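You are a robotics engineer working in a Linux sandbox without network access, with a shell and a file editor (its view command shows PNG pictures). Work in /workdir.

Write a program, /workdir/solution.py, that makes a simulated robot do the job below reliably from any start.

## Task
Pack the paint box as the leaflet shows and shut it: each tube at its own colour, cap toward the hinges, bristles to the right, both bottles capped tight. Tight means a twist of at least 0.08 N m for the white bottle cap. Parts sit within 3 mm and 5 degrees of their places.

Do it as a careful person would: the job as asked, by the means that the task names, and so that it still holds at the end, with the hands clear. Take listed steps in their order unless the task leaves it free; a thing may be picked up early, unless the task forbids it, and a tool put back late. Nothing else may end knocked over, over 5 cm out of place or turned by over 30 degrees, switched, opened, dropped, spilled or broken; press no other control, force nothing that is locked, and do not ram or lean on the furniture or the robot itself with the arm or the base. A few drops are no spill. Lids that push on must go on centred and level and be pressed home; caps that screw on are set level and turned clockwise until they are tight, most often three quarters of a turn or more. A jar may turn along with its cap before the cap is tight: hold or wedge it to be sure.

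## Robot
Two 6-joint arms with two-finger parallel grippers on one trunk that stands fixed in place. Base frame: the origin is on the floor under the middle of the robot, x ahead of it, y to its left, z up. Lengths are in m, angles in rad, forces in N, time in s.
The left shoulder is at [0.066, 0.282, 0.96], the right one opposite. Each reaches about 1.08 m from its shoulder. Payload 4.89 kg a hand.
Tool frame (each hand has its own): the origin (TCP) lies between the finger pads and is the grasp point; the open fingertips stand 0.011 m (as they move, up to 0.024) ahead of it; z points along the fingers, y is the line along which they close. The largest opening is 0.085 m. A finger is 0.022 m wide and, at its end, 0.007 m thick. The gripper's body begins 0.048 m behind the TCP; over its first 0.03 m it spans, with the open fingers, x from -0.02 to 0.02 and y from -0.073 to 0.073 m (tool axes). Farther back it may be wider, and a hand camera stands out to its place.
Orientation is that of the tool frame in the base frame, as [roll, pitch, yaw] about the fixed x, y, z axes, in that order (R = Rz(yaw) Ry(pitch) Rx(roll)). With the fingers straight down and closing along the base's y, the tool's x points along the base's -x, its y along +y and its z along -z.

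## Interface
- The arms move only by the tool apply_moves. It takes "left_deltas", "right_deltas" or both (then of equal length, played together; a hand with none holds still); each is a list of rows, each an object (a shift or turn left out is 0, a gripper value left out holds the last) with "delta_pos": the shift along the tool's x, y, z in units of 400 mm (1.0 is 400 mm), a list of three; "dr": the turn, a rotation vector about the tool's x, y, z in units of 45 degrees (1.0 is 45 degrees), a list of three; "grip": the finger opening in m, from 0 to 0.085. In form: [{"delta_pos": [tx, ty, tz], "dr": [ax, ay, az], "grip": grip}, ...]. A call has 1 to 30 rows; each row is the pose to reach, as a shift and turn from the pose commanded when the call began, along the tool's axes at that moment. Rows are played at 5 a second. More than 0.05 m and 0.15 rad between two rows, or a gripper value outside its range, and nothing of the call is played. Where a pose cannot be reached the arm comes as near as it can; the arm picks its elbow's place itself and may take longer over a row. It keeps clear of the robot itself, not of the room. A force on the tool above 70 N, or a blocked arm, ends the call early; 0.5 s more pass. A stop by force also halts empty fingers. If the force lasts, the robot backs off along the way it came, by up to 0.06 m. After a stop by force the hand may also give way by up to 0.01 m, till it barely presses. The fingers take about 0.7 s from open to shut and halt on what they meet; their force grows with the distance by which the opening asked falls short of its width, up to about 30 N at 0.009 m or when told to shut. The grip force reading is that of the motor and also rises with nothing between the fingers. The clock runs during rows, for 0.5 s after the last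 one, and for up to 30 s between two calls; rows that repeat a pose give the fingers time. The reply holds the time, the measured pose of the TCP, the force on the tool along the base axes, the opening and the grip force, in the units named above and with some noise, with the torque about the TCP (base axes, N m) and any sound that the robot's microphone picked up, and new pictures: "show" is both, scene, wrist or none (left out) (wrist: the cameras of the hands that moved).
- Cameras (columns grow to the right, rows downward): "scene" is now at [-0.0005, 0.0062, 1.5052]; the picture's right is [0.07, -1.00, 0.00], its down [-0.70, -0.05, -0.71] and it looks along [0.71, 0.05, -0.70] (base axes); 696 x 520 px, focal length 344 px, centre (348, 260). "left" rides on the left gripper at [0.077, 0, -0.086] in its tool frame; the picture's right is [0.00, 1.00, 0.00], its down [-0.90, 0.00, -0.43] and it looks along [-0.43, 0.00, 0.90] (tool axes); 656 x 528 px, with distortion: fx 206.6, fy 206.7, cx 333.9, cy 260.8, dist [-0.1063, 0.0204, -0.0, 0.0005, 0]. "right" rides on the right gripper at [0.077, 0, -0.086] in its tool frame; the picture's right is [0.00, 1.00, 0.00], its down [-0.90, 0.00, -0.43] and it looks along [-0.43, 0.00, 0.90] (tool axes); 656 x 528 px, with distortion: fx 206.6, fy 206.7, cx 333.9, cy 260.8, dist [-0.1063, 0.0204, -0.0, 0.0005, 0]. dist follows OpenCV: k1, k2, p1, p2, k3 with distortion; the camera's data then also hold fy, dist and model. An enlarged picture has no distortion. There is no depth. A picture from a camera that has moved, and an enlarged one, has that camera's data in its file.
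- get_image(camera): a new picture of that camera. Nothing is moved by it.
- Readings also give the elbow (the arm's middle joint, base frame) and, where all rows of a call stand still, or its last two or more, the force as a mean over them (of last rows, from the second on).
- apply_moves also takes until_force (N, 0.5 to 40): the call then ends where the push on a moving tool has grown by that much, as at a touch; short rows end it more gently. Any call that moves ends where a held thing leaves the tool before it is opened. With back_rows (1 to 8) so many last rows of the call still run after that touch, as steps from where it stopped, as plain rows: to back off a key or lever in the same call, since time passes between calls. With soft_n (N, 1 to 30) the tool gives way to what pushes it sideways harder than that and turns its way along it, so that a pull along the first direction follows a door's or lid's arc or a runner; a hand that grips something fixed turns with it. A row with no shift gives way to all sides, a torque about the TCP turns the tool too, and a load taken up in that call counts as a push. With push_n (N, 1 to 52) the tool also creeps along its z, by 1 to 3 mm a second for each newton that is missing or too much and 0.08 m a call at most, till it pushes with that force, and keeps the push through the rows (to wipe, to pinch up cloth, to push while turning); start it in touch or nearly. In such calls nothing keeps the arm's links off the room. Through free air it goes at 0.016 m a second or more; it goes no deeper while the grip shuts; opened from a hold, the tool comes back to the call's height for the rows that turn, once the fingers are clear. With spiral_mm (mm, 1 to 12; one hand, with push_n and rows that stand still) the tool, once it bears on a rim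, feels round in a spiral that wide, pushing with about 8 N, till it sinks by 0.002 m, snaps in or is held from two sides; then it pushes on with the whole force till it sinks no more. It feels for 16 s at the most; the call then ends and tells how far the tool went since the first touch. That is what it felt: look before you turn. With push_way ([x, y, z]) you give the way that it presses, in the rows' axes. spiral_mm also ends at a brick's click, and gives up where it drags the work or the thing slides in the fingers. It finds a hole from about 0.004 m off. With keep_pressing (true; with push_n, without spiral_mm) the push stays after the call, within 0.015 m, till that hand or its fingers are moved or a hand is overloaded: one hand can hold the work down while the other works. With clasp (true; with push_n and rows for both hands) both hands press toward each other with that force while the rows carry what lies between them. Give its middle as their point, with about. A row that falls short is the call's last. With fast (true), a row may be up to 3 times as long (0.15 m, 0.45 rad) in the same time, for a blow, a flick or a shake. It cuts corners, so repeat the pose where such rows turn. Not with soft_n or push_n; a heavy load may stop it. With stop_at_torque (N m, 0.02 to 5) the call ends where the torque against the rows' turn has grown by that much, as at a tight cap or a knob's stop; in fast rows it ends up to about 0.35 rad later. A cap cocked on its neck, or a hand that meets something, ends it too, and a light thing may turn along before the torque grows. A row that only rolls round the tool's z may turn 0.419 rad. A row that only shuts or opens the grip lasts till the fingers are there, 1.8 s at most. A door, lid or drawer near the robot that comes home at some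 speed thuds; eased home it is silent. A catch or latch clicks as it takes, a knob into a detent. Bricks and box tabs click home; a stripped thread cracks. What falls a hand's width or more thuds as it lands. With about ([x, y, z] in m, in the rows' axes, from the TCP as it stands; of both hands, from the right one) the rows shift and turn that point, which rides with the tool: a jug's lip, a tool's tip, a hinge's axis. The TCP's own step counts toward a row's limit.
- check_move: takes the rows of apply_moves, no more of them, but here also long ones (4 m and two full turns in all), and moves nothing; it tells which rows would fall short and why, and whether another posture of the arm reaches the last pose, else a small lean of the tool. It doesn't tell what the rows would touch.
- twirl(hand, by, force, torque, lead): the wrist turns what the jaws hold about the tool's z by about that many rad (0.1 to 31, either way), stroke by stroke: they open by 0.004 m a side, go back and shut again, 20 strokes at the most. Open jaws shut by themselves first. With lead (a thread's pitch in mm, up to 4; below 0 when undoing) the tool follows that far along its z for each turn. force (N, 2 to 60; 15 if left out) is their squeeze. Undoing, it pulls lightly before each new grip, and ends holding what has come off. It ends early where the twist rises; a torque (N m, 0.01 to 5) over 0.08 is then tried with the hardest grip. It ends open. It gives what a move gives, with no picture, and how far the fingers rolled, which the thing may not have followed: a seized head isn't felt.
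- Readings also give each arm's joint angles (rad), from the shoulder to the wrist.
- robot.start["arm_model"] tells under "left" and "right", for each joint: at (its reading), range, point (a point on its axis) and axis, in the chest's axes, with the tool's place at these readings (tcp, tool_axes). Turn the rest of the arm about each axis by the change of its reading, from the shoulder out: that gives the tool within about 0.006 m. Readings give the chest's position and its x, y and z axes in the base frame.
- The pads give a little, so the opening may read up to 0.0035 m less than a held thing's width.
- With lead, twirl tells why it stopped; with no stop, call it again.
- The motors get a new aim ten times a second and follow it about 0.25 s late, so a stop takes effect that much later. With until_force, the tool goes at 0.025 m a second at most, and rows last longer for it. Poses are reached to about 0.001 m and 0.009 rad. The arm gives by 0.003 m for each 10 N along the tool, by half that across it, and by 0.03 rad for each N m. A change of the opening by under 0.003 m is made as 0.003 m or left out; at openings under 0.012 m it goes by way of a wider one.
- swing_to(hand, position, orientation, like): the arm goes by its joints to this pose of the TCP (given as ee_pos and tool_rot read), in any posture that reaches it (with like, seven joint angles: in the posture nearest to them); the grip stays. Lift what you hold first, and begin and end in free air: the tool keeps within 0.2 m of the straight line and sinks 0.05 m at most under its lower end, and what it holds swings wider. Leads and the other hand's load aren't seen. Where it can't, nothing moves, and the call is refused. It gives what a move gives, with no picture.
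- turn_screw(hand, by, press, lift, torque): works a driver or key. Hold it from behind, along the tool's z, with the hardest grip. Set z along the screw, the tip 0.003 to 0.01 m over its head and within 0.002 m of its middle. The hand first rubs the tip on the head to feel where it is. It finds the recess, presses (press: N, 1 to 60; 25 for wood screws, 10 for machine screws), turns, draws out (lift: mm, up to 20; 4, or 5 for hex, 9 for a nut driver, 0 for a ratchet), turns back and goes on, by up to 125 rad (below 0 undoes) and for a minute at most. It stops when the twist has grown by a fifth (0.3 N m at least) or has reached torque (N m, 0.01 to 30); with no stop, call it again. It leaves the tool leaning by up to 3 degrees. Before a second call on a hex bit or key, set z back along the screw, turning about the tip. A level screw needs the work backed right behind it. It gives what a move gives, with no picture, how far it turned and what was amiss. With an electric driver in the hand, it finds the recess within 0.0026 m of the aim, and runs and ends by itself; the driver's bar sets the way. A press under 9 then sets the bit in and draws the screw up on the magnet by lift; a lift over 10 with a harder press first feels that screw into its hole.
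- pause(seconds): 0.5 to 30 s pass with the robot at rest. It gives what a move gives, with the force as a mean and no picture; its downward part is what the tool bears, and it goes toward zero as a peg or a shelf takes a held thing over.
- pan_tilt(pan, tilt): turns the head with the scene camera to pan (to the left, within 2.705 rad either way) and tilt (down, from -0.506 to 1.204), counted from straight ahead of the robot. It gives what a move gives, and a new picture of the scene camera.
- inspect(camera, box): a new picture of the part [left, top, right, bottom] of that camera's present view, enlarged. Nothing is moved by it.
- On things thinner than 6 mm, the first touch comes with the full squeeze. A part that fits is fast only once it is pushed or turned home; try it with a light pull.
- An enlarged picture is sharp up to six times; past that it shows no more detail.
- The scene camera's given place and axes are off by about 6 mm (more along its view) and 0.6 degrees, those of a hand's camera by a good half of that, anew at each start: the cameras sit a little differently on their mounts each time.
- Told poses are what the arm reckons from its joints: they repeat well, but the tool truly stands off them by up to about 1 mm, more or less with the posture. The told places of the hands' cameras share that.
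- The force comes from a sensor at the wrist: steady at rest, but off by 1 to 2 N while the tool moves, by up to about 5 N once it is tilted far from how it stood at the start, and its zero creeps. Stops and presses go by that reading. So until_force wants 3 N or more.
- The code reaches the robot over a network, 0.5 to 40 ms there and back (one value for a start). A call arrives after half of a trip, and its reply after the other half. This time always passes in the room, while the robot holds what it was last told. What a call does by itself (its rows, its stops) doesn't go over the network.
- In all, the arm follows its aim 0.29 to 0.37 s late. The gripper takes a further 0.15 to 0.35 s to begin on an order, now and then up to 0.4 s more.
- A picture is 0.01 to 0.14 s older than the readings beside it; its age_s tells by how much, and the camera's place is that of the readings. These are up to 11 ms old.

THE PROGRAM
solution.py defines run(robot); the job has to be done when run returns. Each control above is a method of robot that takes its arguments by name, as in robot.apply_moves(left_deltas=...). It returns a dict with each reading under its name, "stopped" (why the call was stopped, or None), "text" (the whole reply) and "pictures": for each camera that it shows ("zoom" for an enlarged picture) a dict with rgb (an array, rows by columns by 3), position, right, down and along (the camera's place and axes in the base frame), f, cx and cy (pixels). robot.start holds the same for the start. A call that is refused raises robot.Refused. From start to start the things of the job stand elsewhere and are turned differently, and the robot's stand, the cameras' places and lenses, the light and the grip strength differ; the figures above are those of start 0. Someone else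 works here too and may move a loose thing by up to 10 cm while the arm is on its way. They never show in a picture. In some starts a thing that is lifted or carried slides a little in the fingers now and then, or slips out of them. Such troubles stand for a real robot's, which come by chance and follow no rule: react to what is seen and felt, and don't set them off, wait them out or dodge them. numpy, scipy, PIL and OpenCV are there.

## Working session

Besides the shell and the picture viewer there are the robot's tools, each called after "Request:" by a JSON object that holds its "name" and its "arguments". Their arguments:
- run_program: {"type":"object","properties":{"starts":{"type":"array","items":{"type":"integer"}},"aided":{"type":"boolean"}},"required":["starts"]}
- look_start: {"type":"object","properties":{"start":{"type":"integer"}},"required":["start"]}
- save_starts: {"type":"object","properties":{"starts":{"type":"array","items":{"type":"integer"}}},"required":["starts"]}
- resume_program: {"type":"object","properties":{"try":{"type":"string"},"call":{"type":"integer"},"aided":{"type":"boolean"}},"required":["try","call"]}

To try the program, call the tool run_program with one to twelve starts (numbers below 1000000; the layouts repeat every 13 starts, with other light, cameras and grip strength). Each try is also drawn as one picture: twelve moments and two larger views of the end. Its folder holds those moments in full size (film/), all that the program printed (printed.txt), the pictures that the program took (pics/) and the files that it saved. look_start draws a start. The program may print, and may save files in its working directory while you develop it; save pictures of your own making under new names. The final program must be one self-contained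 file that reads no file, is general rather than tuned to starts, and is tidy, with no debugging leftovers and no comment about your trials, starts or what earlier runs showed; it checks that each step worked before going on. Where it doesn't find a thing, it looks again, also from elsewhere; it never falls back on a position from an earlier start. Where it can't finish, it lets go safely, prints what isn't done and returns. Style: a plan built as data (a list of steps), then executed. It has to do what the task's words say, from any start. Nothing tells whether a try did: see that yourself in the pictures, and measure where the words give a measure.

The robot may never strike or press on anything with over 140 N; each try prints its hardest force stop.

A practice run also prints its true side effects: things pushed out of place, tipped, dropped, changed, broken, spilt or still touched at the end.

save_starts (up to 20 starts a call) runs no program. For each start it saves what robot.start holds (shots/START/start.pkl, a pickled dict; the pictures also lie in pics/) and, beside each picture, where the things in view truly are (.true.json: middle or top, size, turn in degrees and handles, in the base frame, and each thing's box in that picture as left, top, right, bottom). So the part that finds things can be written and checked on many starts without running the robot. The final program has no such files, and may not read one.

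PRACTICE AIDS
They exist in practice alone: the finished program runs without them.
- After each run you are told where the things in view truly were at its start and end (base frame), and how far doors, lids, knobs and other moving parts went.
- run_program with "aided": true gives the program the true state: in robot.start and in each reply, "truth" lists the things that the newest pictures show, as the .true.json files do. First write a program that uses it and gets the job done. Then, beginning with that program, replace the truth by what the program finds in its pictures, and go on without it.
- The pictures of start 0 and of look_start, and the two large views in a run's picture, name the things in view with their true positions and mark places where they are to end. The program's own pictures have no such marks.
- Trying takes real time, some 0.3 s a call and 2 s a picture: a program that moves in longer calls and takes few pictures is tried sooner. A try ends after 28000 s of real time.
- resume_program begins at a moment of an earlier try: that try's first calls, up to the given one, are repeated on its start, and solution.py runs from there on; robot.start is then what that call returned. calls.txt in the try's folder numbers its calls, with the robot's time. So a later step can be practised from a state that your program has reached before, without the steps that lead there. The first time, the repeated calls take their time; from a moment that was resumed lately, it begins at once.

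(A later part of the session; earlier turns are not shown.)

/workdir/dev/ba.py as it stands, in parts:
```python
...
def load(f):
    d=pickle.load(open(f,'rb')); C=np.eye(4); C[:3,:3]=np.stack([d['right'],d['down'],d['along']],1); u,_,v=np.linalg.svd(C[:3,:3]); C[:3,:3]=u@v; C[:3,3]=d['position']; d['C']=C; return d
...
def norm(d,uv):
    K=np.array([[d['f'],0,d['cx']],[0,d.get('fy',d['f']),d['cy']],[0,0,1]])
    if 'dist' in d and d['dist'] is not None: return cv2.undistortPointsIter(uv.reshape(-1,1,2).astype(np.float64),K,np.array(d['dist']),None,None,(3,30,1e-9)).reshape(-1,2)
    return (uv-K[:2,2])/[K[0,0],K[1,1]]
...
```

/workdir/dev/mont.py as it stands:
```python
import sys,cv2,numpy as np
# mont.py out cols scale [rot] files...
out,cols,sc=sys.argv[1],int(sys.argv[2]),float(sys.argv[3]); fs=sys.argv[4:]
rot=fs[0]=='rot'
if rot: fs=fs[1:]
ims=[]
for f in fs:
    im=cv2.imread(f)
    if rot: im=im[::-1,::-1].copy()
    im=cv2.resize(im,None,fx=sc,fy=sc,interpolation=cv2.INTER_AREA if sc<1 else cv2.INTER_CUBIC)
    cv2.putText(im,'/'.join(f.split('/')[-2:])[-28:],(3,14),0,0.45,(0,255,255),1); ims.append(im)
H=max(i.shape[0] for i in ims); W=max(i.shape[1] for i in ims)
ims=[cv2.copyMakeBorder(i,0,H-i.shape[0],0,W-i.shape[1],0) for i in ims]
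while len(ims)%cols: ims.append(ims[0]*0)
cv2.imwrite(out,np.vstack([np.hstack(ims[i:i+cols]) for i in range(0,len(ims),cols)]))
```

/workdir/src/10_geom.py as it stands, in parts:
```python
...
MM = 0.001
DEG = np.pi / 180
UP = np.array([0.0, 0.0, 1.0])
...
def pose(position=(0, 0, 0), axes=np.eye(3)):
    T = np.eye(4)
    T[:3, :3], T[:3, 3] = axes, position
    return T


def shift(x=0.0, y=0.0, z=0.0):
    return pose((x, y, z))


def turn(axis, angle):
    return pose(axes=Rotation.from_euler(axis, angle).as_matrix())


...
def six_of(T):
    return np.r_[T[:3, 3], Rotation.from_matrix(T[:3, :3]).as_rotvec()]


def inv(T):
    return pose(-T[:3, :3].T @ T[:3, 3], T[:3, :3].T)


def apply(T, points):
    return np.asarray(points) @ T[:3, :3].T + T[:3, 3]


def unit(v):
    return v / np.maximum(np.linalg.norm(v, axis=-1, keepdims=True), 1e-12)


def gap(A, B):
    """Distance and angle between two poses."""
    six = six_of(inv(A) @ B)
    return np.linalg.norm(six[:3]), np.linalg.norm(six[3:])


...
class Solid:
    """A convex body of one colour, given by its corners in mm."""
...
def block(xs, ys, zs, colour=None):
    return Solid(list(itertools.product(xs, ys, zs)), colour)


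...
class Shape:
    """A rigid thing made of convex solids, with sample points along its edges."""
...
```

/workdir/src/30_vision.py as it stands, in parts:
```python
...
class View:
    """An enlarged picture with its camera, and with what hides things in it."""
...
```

View /workdir/tmp/a.png

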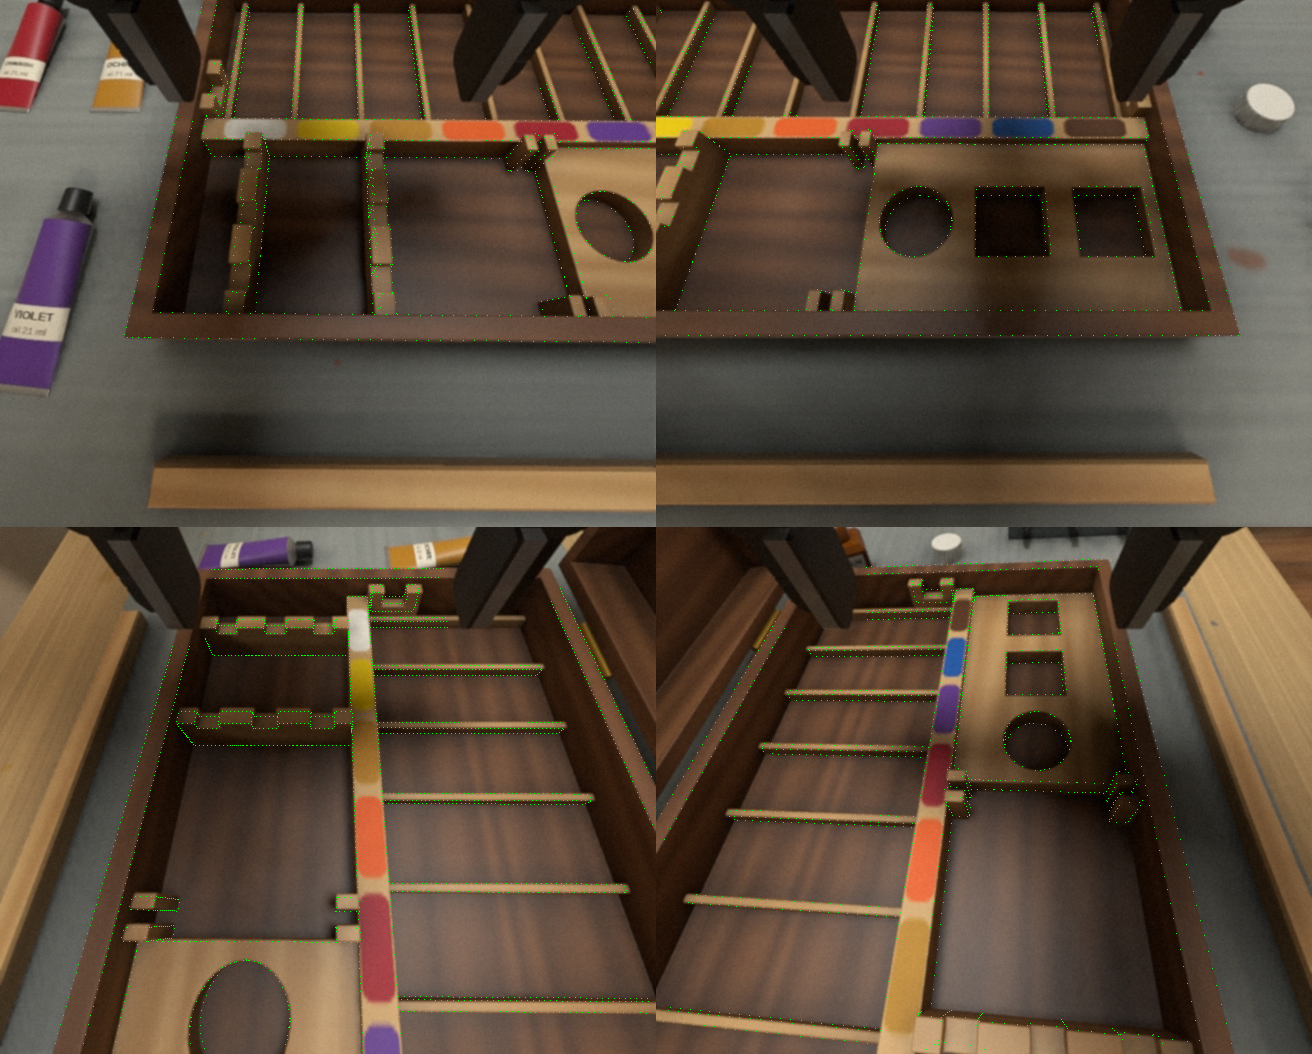

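```bash
cd /workdir; cat > src/40_kin.py <<'E'


# ---------------------------------------------------------------------------------- the arms' reach

class Linkage:
    """An arm's joints for a pose of its tool, with the elbow up and the wrist turned outward."""

    def __init__(self, model, chest):
        points, axes = np.array(model['point']), np.array(model['axis'])
        self.base = points[0] + chest
        self.side = np.sign(points[0, 1])
        across = axes[1]

        def planar(v):
            return np.linalg.norm(v - across * (v @ across))

        self.upper, self.fore = planar(points[3] - points[1]), planar(points[4] - points[3])
        wrist = points[6] + axes[6] * ((points[5] - points[6]) @ axes[6])
        self.offset = (wrist - points[0]) @ across
        self.knuckle = planar(wrist - points[4])
        self.tool = np.linalg.norm(wrist - model['tcp'])

    def solve(self, T):
        """(spare reach, wrist roll, wrist swing, elbow, first wrist joint, wrist centre), or None."""
        wrist = T[:3, 3] - self.tool * T[:3, 2]
        flat = wrist[:2] - self.base[:2]
        if np.linalg.norm(flat) < 2 * abs(self.offset):
            return None
        pan = np.arctan2(flat[1], flat[0]) - np.arcsin(self.offset / np.linalg.norm(flat))
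        across = np.array([-np.sin(pan), np.cos(pan), 0])
        outward = unit(np.cross(T[:3, 2], across))
        joint = wrist - self.offset * across - self.knuckle * outward
        length = np.linalg.norm(joint - self.base)
        way = (joint - self.base) / length
        along = min((self.upper ** 2 - self.fore ** 2 + length ** 2) / (2 * length), self.upper)
        elbow = self.base + way * along + np.cross(way, across) * np.sqrt(self.upper ** 2 - along ** 2)
        roll = np.arctan2(outward @ T[:3, 1], -outward @ T[:3, 0])
        return self.upper + self.fore - length, roll, np.arcsin(T[:3, 2] @ across), elbow, joint, wrist
E
cat > dev/t2.py <<'E'
import pickle
exec(open('src/10_geom.py').read()); exec(open('src/40_kin.py').read())
for s in (0,4):
  d=pickle.load(open(f'shots/{s}/start.pkl','rb'))
  for h in ('left','right'):
    L=Linkage(d['arm_model'][h],np.array(d['chest position'])); print({k:np.round(v,4) for k,v in L.__dict__.items()})
    T=pose(d[h+'_ee_pos'],Rotation.from_euler('xyz',d[h+'_tool_rot']).as_matrix())
    print([np.round(v,3) for v in L.solve(T)],d[h+'_joint angles'],d[h+'_elbow'])
L=Linkage(d['arm_model']['left'],np.array(d['chest position']))
T=pose([0.7993, 0.3301, 0.9805],Rotation.from_euler('xyz',[-3.138, 0.697, -3.138]).as_matrix()); print([np.round(v,3) for v in L.solve(T)],'[-0.077, 0.459, 0.0, 1.766, 2.92, 1.522, -0.056] [0.248, 0.4269, 1.341]')
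E
python3 dev/t2.py; cat runs/007_start2/calls.txt | tail -4; cat runs/007_start2/printed.txt | head -5
```

```text
{'base': array([0.0597, 0.4199, 0.96  ]), 'side': np.float64(1.0), 'upper': np.float64(0.425), 'fore': np.float64(0.3919), 'offset': np.float64(-0.134), 'knuckle': np.float64(0.1001), 'tool': np.float64(0.2421)}
[np.float64(0.289), np.float64(0.045), np.float64(-0.001), array([0.067, 0.42 , 1.385]), array([0.452, 0.438, 1.313]), array([0.558, 0.308, 1.313])] [-0.044, 0.017, 0.0, 1.74, 1.758, 1.571, -0.045] [0.0679, 0.4128, 1.385]
{'base': array([ 0.0597, -0.4201,  0.96  ]), 'side': np.float64(-1.0), 'upper': np.float64(0.425), 'fore': np.float64(0.392), 'offset': np.float64(0.134), 'knuckle': np.float64(0.1), 'tool': np.float64(0.242)}
[np.float64(0.26), np.float64(0.366), np.float64(0.0), array([ 0.162, -0.381,  1.371]), array([ 0.508, -0.249,  1.242]), array([ 0.554, -0.088,  1.242])] [0.365, 0.26, 0.0, 1.644, 1.904, 1.571, 0.365] [0.159, -0.375, 1.3709]
{'base': array([0.06  , 0.4198, 0.9601]), 'side': np.float64(1.0), 'upper': np.float64(0.425), 'fore': np.float64(0.392), 'offset': np.float64(-0.134), 'knuckle': np.float64(0.1), 'tool': np.float64(0.2421)}
11 19.2 s inspect
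12 21.2 s apply_moves
13 21.2 s inspect
14 22.3 s apply_moves
Traceback (most recent call last):
  File "/workdir/dev/t2.py", line 8, in <module>
    print([np.round(v,3) for v in L.solve(T)],d[h+'_joint angles'],d[h+'_elbow'])
                                  ~~~~~~~^^^
TypeError: 'NoneType' object is not iterable
```

```bash
cd /workdir; sed -i 's/< 2 \* abs(self.offset)/< 1.2 * abs(self.offset)/' src/40_kin.py; cat > src/50_arm.py <<'E'


# ---------------------------------------------------------------------------------- moving an arm

class Trouble(Exception):
    """A step did not go as it should."""


def tool_pose(position, yaw=0.0, lean=(0.0, 0.0)):
    """Fingers down, turned by yaw, then leant by a level rotation vector."""
    return pose(position, Rotation.from_rotvec([*lean, 0]).as_matrix() @ turn('z', yaw)[:3, :3] @ np.diag([-1.0, 1, -1]))


def yaw_and_lean(T):
    axis = np.cross(-UP, T[:3, 2])
    lean = unit(axis) * np.arctan2(np.linalg.norm(axis), -T[2, 2])
    upright = Rotation.from_rotvec(-lean).as_matrix() @ T[:3, :3]
    return np.arctan2(-upright[0, 1], upright[1, 1]), lean[:2]


class Arm:
    def __init__(self, rig, name):
        self.rig, self.name = rig, name
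        self.linkage = Linkage(rig.state['arm_model'][name], np.array(rig.state['chest position']))
        self.aim = self.pose
        self.mount = MOUNT.copy()

    def read(self, what):
        return np.array(self.rig.state[f'{self.name}_{what}'])

    @property
    def pose(self):
        return pose(self.read('ee_pos'), Rotation.from_euler('xyz', self.read('tool_rot')).as_matrix())

    @property
    def width(self):
        return float(self.read('gripper_width'))

    def reaches(self, T, spare=0.012):
        joints = self.linkage.solve(T)
        return joints is not None and joints[0] > spare and abs(joints[1]) < 2.9 and abs(joints[2]) < 1.25

    def between(self, A, B, step=0.045, swing=0.135):
        """Poses from A to B, round the way that the wrist's range allows."""
        (yaw_a, lean_a), (yaw_b, lean_b) = yaw_and_lean(A), yaw_and_lean(B)
        change = (yaw_b - yaw_a + np.pi) % (2 * np.pi) - np.pi
        ends = self.linkage.solve(A), self.linkage.solve(B)
        if ends[0] is not None and ends[1] is not None:
            change += 2 * np.pi * np.round((ends[0][1] - ends[1][1] - change) / (2 * np.pi))
        angle = np.hypot(change, np.linalg.norm(lean_b - lean_a)) * (1 + 0.3 * np.linalg.norm([lean_a, lean_b], axis=1).max())
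        count = int(np.ceil(max(gap(A, B)[0] / step, angle / swing, 1)))
        return [tool_pose(A[:3, 3] + (B[:3, 3] - A[:3, 3]) * part, yaw_a + change * part, lean_a + (lean_b - lean_a) * part)
                for part in np.arange(1, count + 1) / count]

    def path(self, *poses, **limits):
        return [T for A, B in zip((self.aim,) + poses, poses) for T in self.between(A, B, **limits)]

    def rows(self, poses, grip=None):
        rows = []
        for T in poses:
            six = six_of(inv(self.aim) @ T)
            rows.append({'delta_pos': (six[:3] / 0.4).tolist(), 'dr': (six[3:] / (45 * DEG)).tolist()})
            if grip is not None:
                rows[-1]['grip'] = float(np.clip(grip, 0, OPEN))
        return rows

    def play(self, poses, grip=None, **options):
        """Run through poses; returns why the arm stopped early, or None."""
        poses = list(poses)
        while poses:
            count = next((i for i, T in enumerate(poses[:30]) if gap(self.aim, T)[1] > 2.9), 30)
            part, poses = poses[:count], poses[count:]
            reply = self.rig.call('apply_moves', **{self.name + '_deltas': self.rows(part, grip)}, **options)
            if reply['stopped'] or gap(part[-1], self.pose)[0] > 0.012:
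                self.aim = self.pose
                return reply['stopped'] or 'fell short'
            self.aim = part[-1]
        return None

    def settle(self, grip=None, rows=1):
        self.play([self.aim] * rows, grip)

    def look(self, points, margin=0.01):
        """An enlarged picture that holds these points."""
        local = apply(inv(self.pose @ self.mount), points)
        depth = np.maximum(local[:, 2:], 0.03)
        lens = self.rig.lenses[self.name]
        centre, size = np.array([lens['cx'], lens['cy']]), np.array(lens['rgb'].shape[1::-1])
        low, high = ((local[:, :2] - margin) / depth).min(0), ((local[:, :2] + margin) / depth).max(0)
        half = np.clip(np.max((high - low) * lens['f'] / size), 1 / 6, 1) * size / 2
        middle = np.clip((low + high) / 2 * lens['f'] + centre, half, size - half)
        box = np.round(np.r_[middle - half, middle + half]).astype(int).tolist()
        picture = self.rig.robot.inspect(camera=self.name, box=box)['pictures']['zoom']
        tool = camera_pose(picture) @ inv(MOUNT)
        view = View(picture, tool @ self.mount, [(finger_screen(self.width), tool)])
        view.tool = tool
        return view
E
cat >> src/30_vision.py <<'E'


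def camera_pose(picture):
    axes = np.stack([picture['right'], picture['down'], picture['along']], axis=1)
    return pose(picture['position'], Rotation.from_matrix(axes).as_matrix())
E
cat > src/20_hand.py <<'E'


# ---------------------------------------------------------------------------------- the hand

OPEN = 0.085
MOUNT = pose((0.077, 0, -0.086)) @ turn('y', -25.5 * DEG) @ turn('z', 90 * DEG)


def tip_ahead(width):
    """How far the fingertips stand ahead of the TCP at an opening."""
    return np.sqrt(0.05715 ** 2 - (width / 2 - 0.0049) ** 2) - 0.0326


def finger_screen(width):
    """What of the gripper hides things from its own camera."""
    half, tip = width / 2 / MM, tip_ahead(width) / MM
    solids = [block((-24, 24), (-75, 75), (-70, -44))]
    for side in (-1, 1):
        solids.append(block((-12.5, 12.5), (side * (half - 1), side * (half + 16)), (-45, tip + 1.5)))
        solids.append(Solid([(x, side * y, z) for x in (-21, 21) for y, z in
                             ((half - 1, tip - 33), (half + 38, tip - 33), (75, -60), (3, -60))]))
    return Shape(solids, spacing=1)
E
cat > dev/rig0.py <<'E'
import pickle
class Rig:
    def __init__(s,robot):
        s.robot=robot; s.state=dict(robot.start); s.lenses=robot.start['pictures']
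        s.left=Arm(s,'left'); s.right=Arm(s,'right')
    def call(s,what,**kw):
        r=getattr(s.robot,what)(**kw); s.state.update(r); s.reply=r
        extra=[l for l in r['text'].split('\n') if not l.startswith(('left','right','time','chest','head'))]
        if extra: print('   >',r['time'],' | '.join(extra)[:230])
        return r
def save(v,name):
    pickle.dump(dict(rgb=v.rgb,f=v.f,cx=v.centre[0]+.5,cy=v.centre[1]+.5,position=(v.tool@MOUNT)[:3,3],right=(v.tool@MOUNT)[:3,0],down=(v.tool@MOUNT)[:3,1],along=(v.tool@MOUNT)[:3,2]),open(name+'.pkl','wb')); cv2.imwrite(name+'.png',v.rgb[...,::-1])
def orb(P,yaw,el,d):
    return pose(P)@turn('z',yaw*DEG)@turn('y',(el-90)*DEG)@shift(z=d)@pose(axes=np.array([[0,1,0],[1,0,0],[0,0,-1.]]))@inv(MOUNT)
def say(a,tag=''):
    print(tag,a.rig.state['time'],(a.pose[:3,3]*1000).round(1),'err',((a.pose-a.aim)[:3,3]*1000).round(1),'F',a.read('force'),'M',a.read('wrist_torque'),'w',a.width,a.read('gripper_force'))
E
cat > dev/e1.py <<'E'
def orbit(a,name,P,size,views):
    for k,(yaw,el,d) in enumerate(views):
        T=orb(P,yaw,el,d); U=a.aim.copy(); U[2,3]=max(U[2,3],0.87); U2=T.copy(); U2[2,3]=max(U2[2,3],0.87)
        if not a.reaches(T): print('skip',name,k); continue
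        r=a.play(a.path(U,U2,T,step=0.12,swing=0.4)+[T]*4,fast=True)
        if r: print(name,k,r)
        save(a.look([P],size/2.4),'%s%d'%(name,k))
def run(robot):
    x=Rig(robot); L,R=x.left,x.right
    t={a['name']+str(i if 'bottle' in a['name'] or 'brush' in a['name'] else ''):a['centre'] for i,a in enumerate(robot.start['truth'])}
    R.play(R.path(tool_pose([0.62,-0.4,1.05])))
    if abs(t['walnut paint box'][1]-0.01)<0.002 and t['box dipper'][0]<0.85:
        orbit(L,'tube',[0.746,0.286,0.76],0.11,[(60,45,0.16),(0,70,0.16),(-45,40,0.16),(-90,25,0.18),(-90,65,0.16),(-140,50,0.17)])
        orbit(L,'lbox',[0.80,0.06,0.77],0.3,[(-80,55,0.19),(0,65,0.19),(60,60,0.19)])
        orbit(L,'lid',[0.92,0.1,0.89],0.36,[(0,20,0.3),(-45,30,0.3),(-80,20,0.3)])
        orbit(L,'bar',[0.677,0.14,0.76],0.08,[(-90,30,0.16),(-45,60,0.16),(0,40,0.16)])
        L.play(L.path(tool_pose([0.76,0.55,0.85])))
        for w in (0.085,0.05,0.03,0.012):
            L.settle(w,4); save(L.look(apply(L.pose,[[0,0.05,0.01],[0,-0.05,0.01]])),'fl%d'%(w*1000))
        L.play(L.path(tool_pose([0.6,0.45,1.0])))
        orbit(R,'rbox',[0.80,-0.06,0.77],0.3,[(-60,60,0.19),(0,65,0.19),(80,55,0.19)])
        orbit(R,'bot',[0.914,-0.187,0.78],0.08,[(80,25,0.17),(40,50,0.16),(0,20,0.17)])
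        orbit(R,'cap',[0.870,-0.314,0.758],0.05,[(0,35,0.16),(0,65,0.16),(70,50,0.16)])
        orbit(R,'dip',[0.817,-0.415,0.767],0.06,[(70,30,0.16),(0,70,0.16),(-70,50,0.16)])
        orbit(R,'div',[0.905,-0.385,0.767],0.10,[(-70,35,0.16),(0,60,0.16),(70,40,0.16)])
        orbit(R,'bru',[0.695,-0.295,0.768],0.17,[(70,40,0.18),(0,25,0.17),(0,70,0.17),(-70,50,0.18)])
        R.play(R.path(tool_pose([0.70,-0.55,0.85])))
        for w in (0.085,0.05,0.03,0.012):
            R.settle(w,4); save(R.look(apply(R.pose,[[0,0.05,0.01],[0,-0.05,0.01]])),'fr%d'%(w*1000))
    else:
        # reversed box: can it be turned?
        c=np.array(t['walnut paint box']); yaw=[a['yaw'] for a in robot.start['truth'] if 'walnut' in a['name']][0]*DEG
        B=pose([c[0],c[1],0.752])@turn('z',yaw)
        G=B@tool_pose([0.156,-0.04,0.038+0.008],-90*DEG)
        print(L.reaches(G),L.linkage.solve(G))
        L.play(L.path(tool_pose([0.7,0.35,1.1]),shift(z=0.28)@G,shift(z=0.05)@G),grip=0.03); say(L)
        save(L.look([c],0.2),'top')
        L.play(L.path(G,step=0.01),until_force=8); L.settle(0.0,3); say(L,'grip')
        for k in range(1,5):
            L.play([pose(c)@turn('z',(k*10-j)*DEG)@pose(-c)@G for j in (7.5,5,2.5,0)]); say(L,'turn')
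            print([(a['centre'],a['yaw']) for a in robot.inspect(camera='scene',box=[250,150,450,330])['truth'] if 'walnut' in a['name']])
        L.settle(0.03,3); L.play(L.path(shift(z=0.1)@L.aim))
E
cat > dev/build0.sh <<'E'
cat src/10_geom.py src/20_hand.py src/30_vision.py src/40_kin.py src/50_arm.py dev/rig0.py $1 > solution.py
E
sh dev/build0.sh dev/e1.py; python3 -c "
exec(open('solution.py').read()); print(MOUNT.round(4)); print(orb([0,0,0],0,64.5,0.2).round(3)); print([tip_ahead(w) for w in (.085,.04,.02,0)])
import pickle
d=pickle.load(open('shots/0/start.pkl','rb')); L=Linkage(d['arm_model']['left'],np.array(d['chest position'])); print([L.solve(tool_pose([.7,.3,.9],y))[1] for y in (0,1)])
print(yaw_and_lean(tool_pose([0,0,0],2.5,(0.2,-0.3))))
for h in ('left','right'): print((inv(pose(d[h+'_ee_pos'],Rotation.from_euler('xyz',d[h+'_tool_rot']).as_matrix()))@camera_pose(d['pictures'][h])).round(4))
"
```

```text
[[ 0.     -0.9026 -0.4305  0.077 ]
 [ 1.      0.      0.      0.    ]
 [ 0.     -0.4305  0.9026 -0.086 ]
 [ 0.      0.      0.      1.    ]]
[[-1.     0.    -0.    -0.009]
 [ 0.     1.     0.    -0.   ]
 [-0.     0.    -1.     0.095]
 [ 0.     0.     0.     1.   ]]
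[np.float64(0.010439081077550906), np.float64(0.02251907564536982), np.float64(0.024321986086221555), np.float64(0.0243395512802832)]
[np.float64(0.022100685341279985), np.float64(-0.97789931465872)]
(np.float64(2.5), array([ 0.2, -0.3]))
[[-2.100e-03 -9.025e-01 -4.307e-01  7.700e-02]
 [ 1.000e+00 -2.300e-03 -0.000e+00  8.000e-04]
 [-1.000e-03 -4.307e-01  9.025e-01 -8.650e-02]
 [ 0.000e+00  0.000e+00  0.000e+00  1.000e+00]]
[[ 0.000e+00 -9.027e-01 -4.303e-01  7.770e-02]
 [ 1.000e+00  2.000e-04 -4.000e-04  7.000e-04]
 [ 5.000e-04 -4.303e-01  9.027e-01 -8.630e-02]
 [ 0.000e+00  0.000e+00  0.000e+00  1.000e+00]]
```

Request:
{"name": "run_program", "arguments": {"starts": [2,11], "aided": true}}

```text
start 2: the program ran to its end; ended at 110 s after 88 calls; force stops 0; side effects: none; picture: runs/008_start2/film.png
truly, at the start (base frame, m): walnut paint box middle [0.825, 0.01, 0.771], turned -90.0 degrees; small white paint tube middle [0.886, 0.347, 0.758], turned -85.0 degrees; small yellow paint tube middle [0.746, 0.286, 0.758], turned -85.0 degrees; small ochre paint tube middle [0.886, 0.225, 0.758], turned -90.0 degrees; small orange paint tube middle [0.746, 0.408, 0.758], turned -95.0 degrees; small crimson paint tube middle [0.886, 0.286, 0.758], turned -95.0 degrees; small violet paint tube middle [0.746, 0.225, 0.758], turned -95.0 degrees; small blue paint tube middle [0.746, 0.347, 0.758], turned -90.0 degrees; small umber paint tube middle [0.886, 0.408, 0.758], turned -90.0 degrees; tube keeper bar middle [0.677, 0.01, 0.759], turned -90.0 degrees; box divider middle [0.905, -0.385, 0.767], turned -90.0 degrees; box dipper middle [0.817, -0.415, 0.767], turned 92.0 degrees; square medium bottle middle [0.914, -0.187, 0.777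], turned -156.0 degrees; square medium bottle middle [1.005, -0.312, 0.765], turned 5.0 degrees; short black brush middle [0.695, -0.295, 0.768], turned -90.0 degrees; short black brush middle [0.735, -0.295, 0.768], turned -90.0 degrees
truly, at the end (base frame, m): walnut paint box middle [0.825, 0.01, 0.771], turned -90.0 degrees; small white paint tube middle [0.886, 0.347, 0.758], turned -85.0 degrees; small yellow paint tube middle [0.746, 0.286, 0.758], turned -85.0 degrees; small ochre paint tube middle [0.886, 0.225, 0.758], turned -90.0 degrees; small orange paint tube middle [0.746, 0.408, 0.758], turned -95.0 degrees; small crimson paint tube middle [0.886, 0.286, 0.758], turned -95.0 degrees; small violet paint tube middle [0.746, 0.225, 0.758], turned -95.0 degrees; small blue paint tube middle [0.746, 0.347, 0.758], turned -90.0 degrees; small umber paint tube middle [0.886, 0.408, 0.758], turned -90.0 degrees; tube keeper bar middle [0.677, 0.01, 0.759], turned -90.0 degrees; box divider middle [0.905, -0.385, 0.767], turned -90.0 degrees; box dipper middle [0.817, -0.415, 0.767], turned 92.0 degrees; square medium bottle middle [0.914, -0.187, 0.777], turned -156.0 degrees; square medium bottle middle [1.005, -0.312, 0.765], turned 5.0 degrees; short black brush middle [0.695, -0.295, 0.768], turned -90.0 degrees; short black brush middle [0.735, -0.295, 0.768], turned -90.0 degrees
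   > 43.1 the left forearm leant on something, up to 51 N | stops so far: 1 | stopped in row 10 (left hand): the arm was blocked; the commanded pose is now the measured one
   > 44.5 stops so far: 1
   > 46.6 stops so far: 1
   > 48.5 stops so far: 1
   > 50.3 stops so far: 1
   > 52.0 stops so far: 1
   > 54.6 stops so far: 1
   > 57.1 stops so far: 1
   > 59.8 stops so far: 1
   > 62.1 stops so far: 1
   > 64.5 stops so far: 1
   > 67.0 stops so far: 1
   > 69.3 stops so far: 1
   > 71.6 stops so far: 1
   > 74.3 stops so far: 1
   > 76.5 stops so far: 1
   > 79.4 stops so far: 1
   > 82.1 stops so far: 1
   > 84.2 stops so far: 1
   > 86.8 stops so far: 1
   > 89.5 stops so far: 1
   > 91.8 stops so far: 1
   > 94.7 stops so far: 1
   > 97.2 stops so far: 1
   > 99.8 stops so far: 1
   > 102.5 stops so far: 1
   > 103.9 stops so far: 1
   > 105.8 stops so far: 1
   > 107.7 stops so far: 1
   > 109.8 stops so far: 1

start 11: the program ran to its end; ended at 27 s after 15 calls; force stops 0; side effects: none; picture: runs/008_start11/film.png
truly, at the start (base frame, m): walnut paint box middle [0.871, 0.023, 0.771], turned 87.0 degrees; small white paint tube middle [0.9, 0.361, 0.758], turned -86.0 degrees; small yellow paint tube middle [0.759, 0.302, 0.758], turned -86.0 degrees; small ochre paint tube middle [0.898, 0.239, 0.758], turned -91.0 degrees; small orange paint tube middle [0.761, 0.424, 0.758], turned -96.0 degrees; small crimson paint tube middle [0.899, 0.299, 0.758], turned -96.0 degrees; small violet paint tube middle [0.758, 0.241, 0.758], turned -96.0 degrees; small blue paint tube middle [0.76, 0.363, 0.758], turned -91.0 degrees; small umber paint tube middle [0.901, 0.422, 0.758], turned -91.0 degrees; tube keeper bar middle [0.686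, 0.027, 0.759], turned -91.0 degrees; box divider middle [0.907, -0.372, 0.767], turned -91.0 degrees; box dipper middle [0.937, -0.317, 0.767], turned -96.0 degrees; square medium bottle middle [0.91, -0.2, 0.777], turned -76.0 degrees; square medium bottle middle [0.934, -0.252, 0.777], turned -91.0 degrees; short black brush middle [0.699, -0.278, 0.768], turned -91.0 degrees; short black brush middle [0.739, -0.279, 0.768], turned -91.0 degrees
truly, at the end (base frame, m): walnut paint box middle [0.829, 0.013, 0.771], turned 111.0 degrees; small white paint tube middle [0.9, 0.361, 0.758], turned -86.0 degrees; small yellow paint tube middle [0.759, 0.302, 0.758], turned -86.0 degrees; small ochre paint tube middle [0.898, 0.239, 0.758], turned -91.0 degrees; small orange paint tube middle [0.761, 0.424, 0.758], turned -96.0 degrees; small crimson paint tube middle [0.899, 0.299, 0.758], turned -96.0 degrees; small violet paint tube middle [0.758, 0.241, 0.758], turned -96.0 degrees; small blue paint tube middle [0.76, 0.363, 0.758], turned -91.0 degrees; small umber paint tube middle [0.901, 0.422, 0.758], turned -91.0 degrees; tube keeper bar middle [0.675, 0.022, 0.759], turned -87.0 degrees; box divider middle [0.907, -0.372, 0.767], turned -91.0 degrees; box dipper middle [0.937, -0.317, 0.767], turned -96.0 degrees; square medium bottle middle [0.934, -0.252, 0.777], turned -91.0 degrees; short black brush middle [0.699, -0.278, 0.769], turned -91.0 degrees; short black brush middle [0.739, -0.279, 0.769], turned -91.0 degrees; short black brush middle [0.779, -0.28, 0.769], turned -91.0 degrees
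True (np.float64(0.030194374581463457), np.float64(-0.07298100773268376), np.float64(0.0), array([0.45418845, 0.3703443 , 1.11113874]), array([0.83664829, 0.32215381, 1.04007025]), array([0.91910959, 0.17669277, 1.04007025]))
 4.3 [ 877.8  207.1 1081.1] err [0. 0. 0.] F [0.5 0.6 0. ] M [-0.08  0.06  0.  ] w 0.03 0.1
grip 18.2 [918.3 176.4 798.6] err [-0.8 -0.3  0.6] F [0.  0.7 1.7] M [0.01 0.23 0.12] w 0.008 28.8
turn 19.6 [891.4 183.4 796.6] err [-0.3  0.7 -1.4] F [1.1 1.6 0.2] M [ 0.12  0.   -0.66] w 0.0091 28.7
[([0.859, 0.026, 0.771], 92.0)]
turn 21.0 [862.2 184.4 796.3] err [-1.4  0.5 -1.7] F [-0.5  3.1 -0.1] M [ 0.08 -0.04 -0.64] w 0.0106 28.7
[([0.848, 0.025, 0.771], 98.0)]
turn 22.6 [834.2 180.2 796.4] err [-1.6  0.  -1.6] F [-1.8  2.6 -0.2] M [ 0.   -0.06 -0.81] w 0.0125 28.6
[([0.838, 0.02, 0.771], 105.0)]
turn 24.1 [807.7 172.1 796.7] err [-1.4  0.4 -1.3] F [-1.   3.7  0.2] M [ 0.07  0.12 -0.77] w 0.0141 28.6
[([0.828, 0.013, 0.771], 111.0)]
```

```bash
cd /workdir; ls runs
```

```text
002_start1
003_start1
004_start2
005_start2
006_start2
007_start2
008_start11
008_start2
```

```bash
cd /workdir; R=runs/008_start2; grep -v "stops so far: 1$" $R/printed.txt | cut -c1-150; python3 dev/mont.py tmp/a.png 4 0.6 rot $R/tube{1,2,3,5}.png $R/lid{1,2}.png $R/bar1.png $R/fr30.png $R/bot{0,1}.png $R/cap0.png $R/dip{0,1}.png $R/div0.png $R/bru{1,2}.png
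```

```text
   > 43.1 the left forearm leant on something, up to 51 N | stops so far: 1 | stopped in row 10 (left hand): the arm was blocked; the commanded pose i
```

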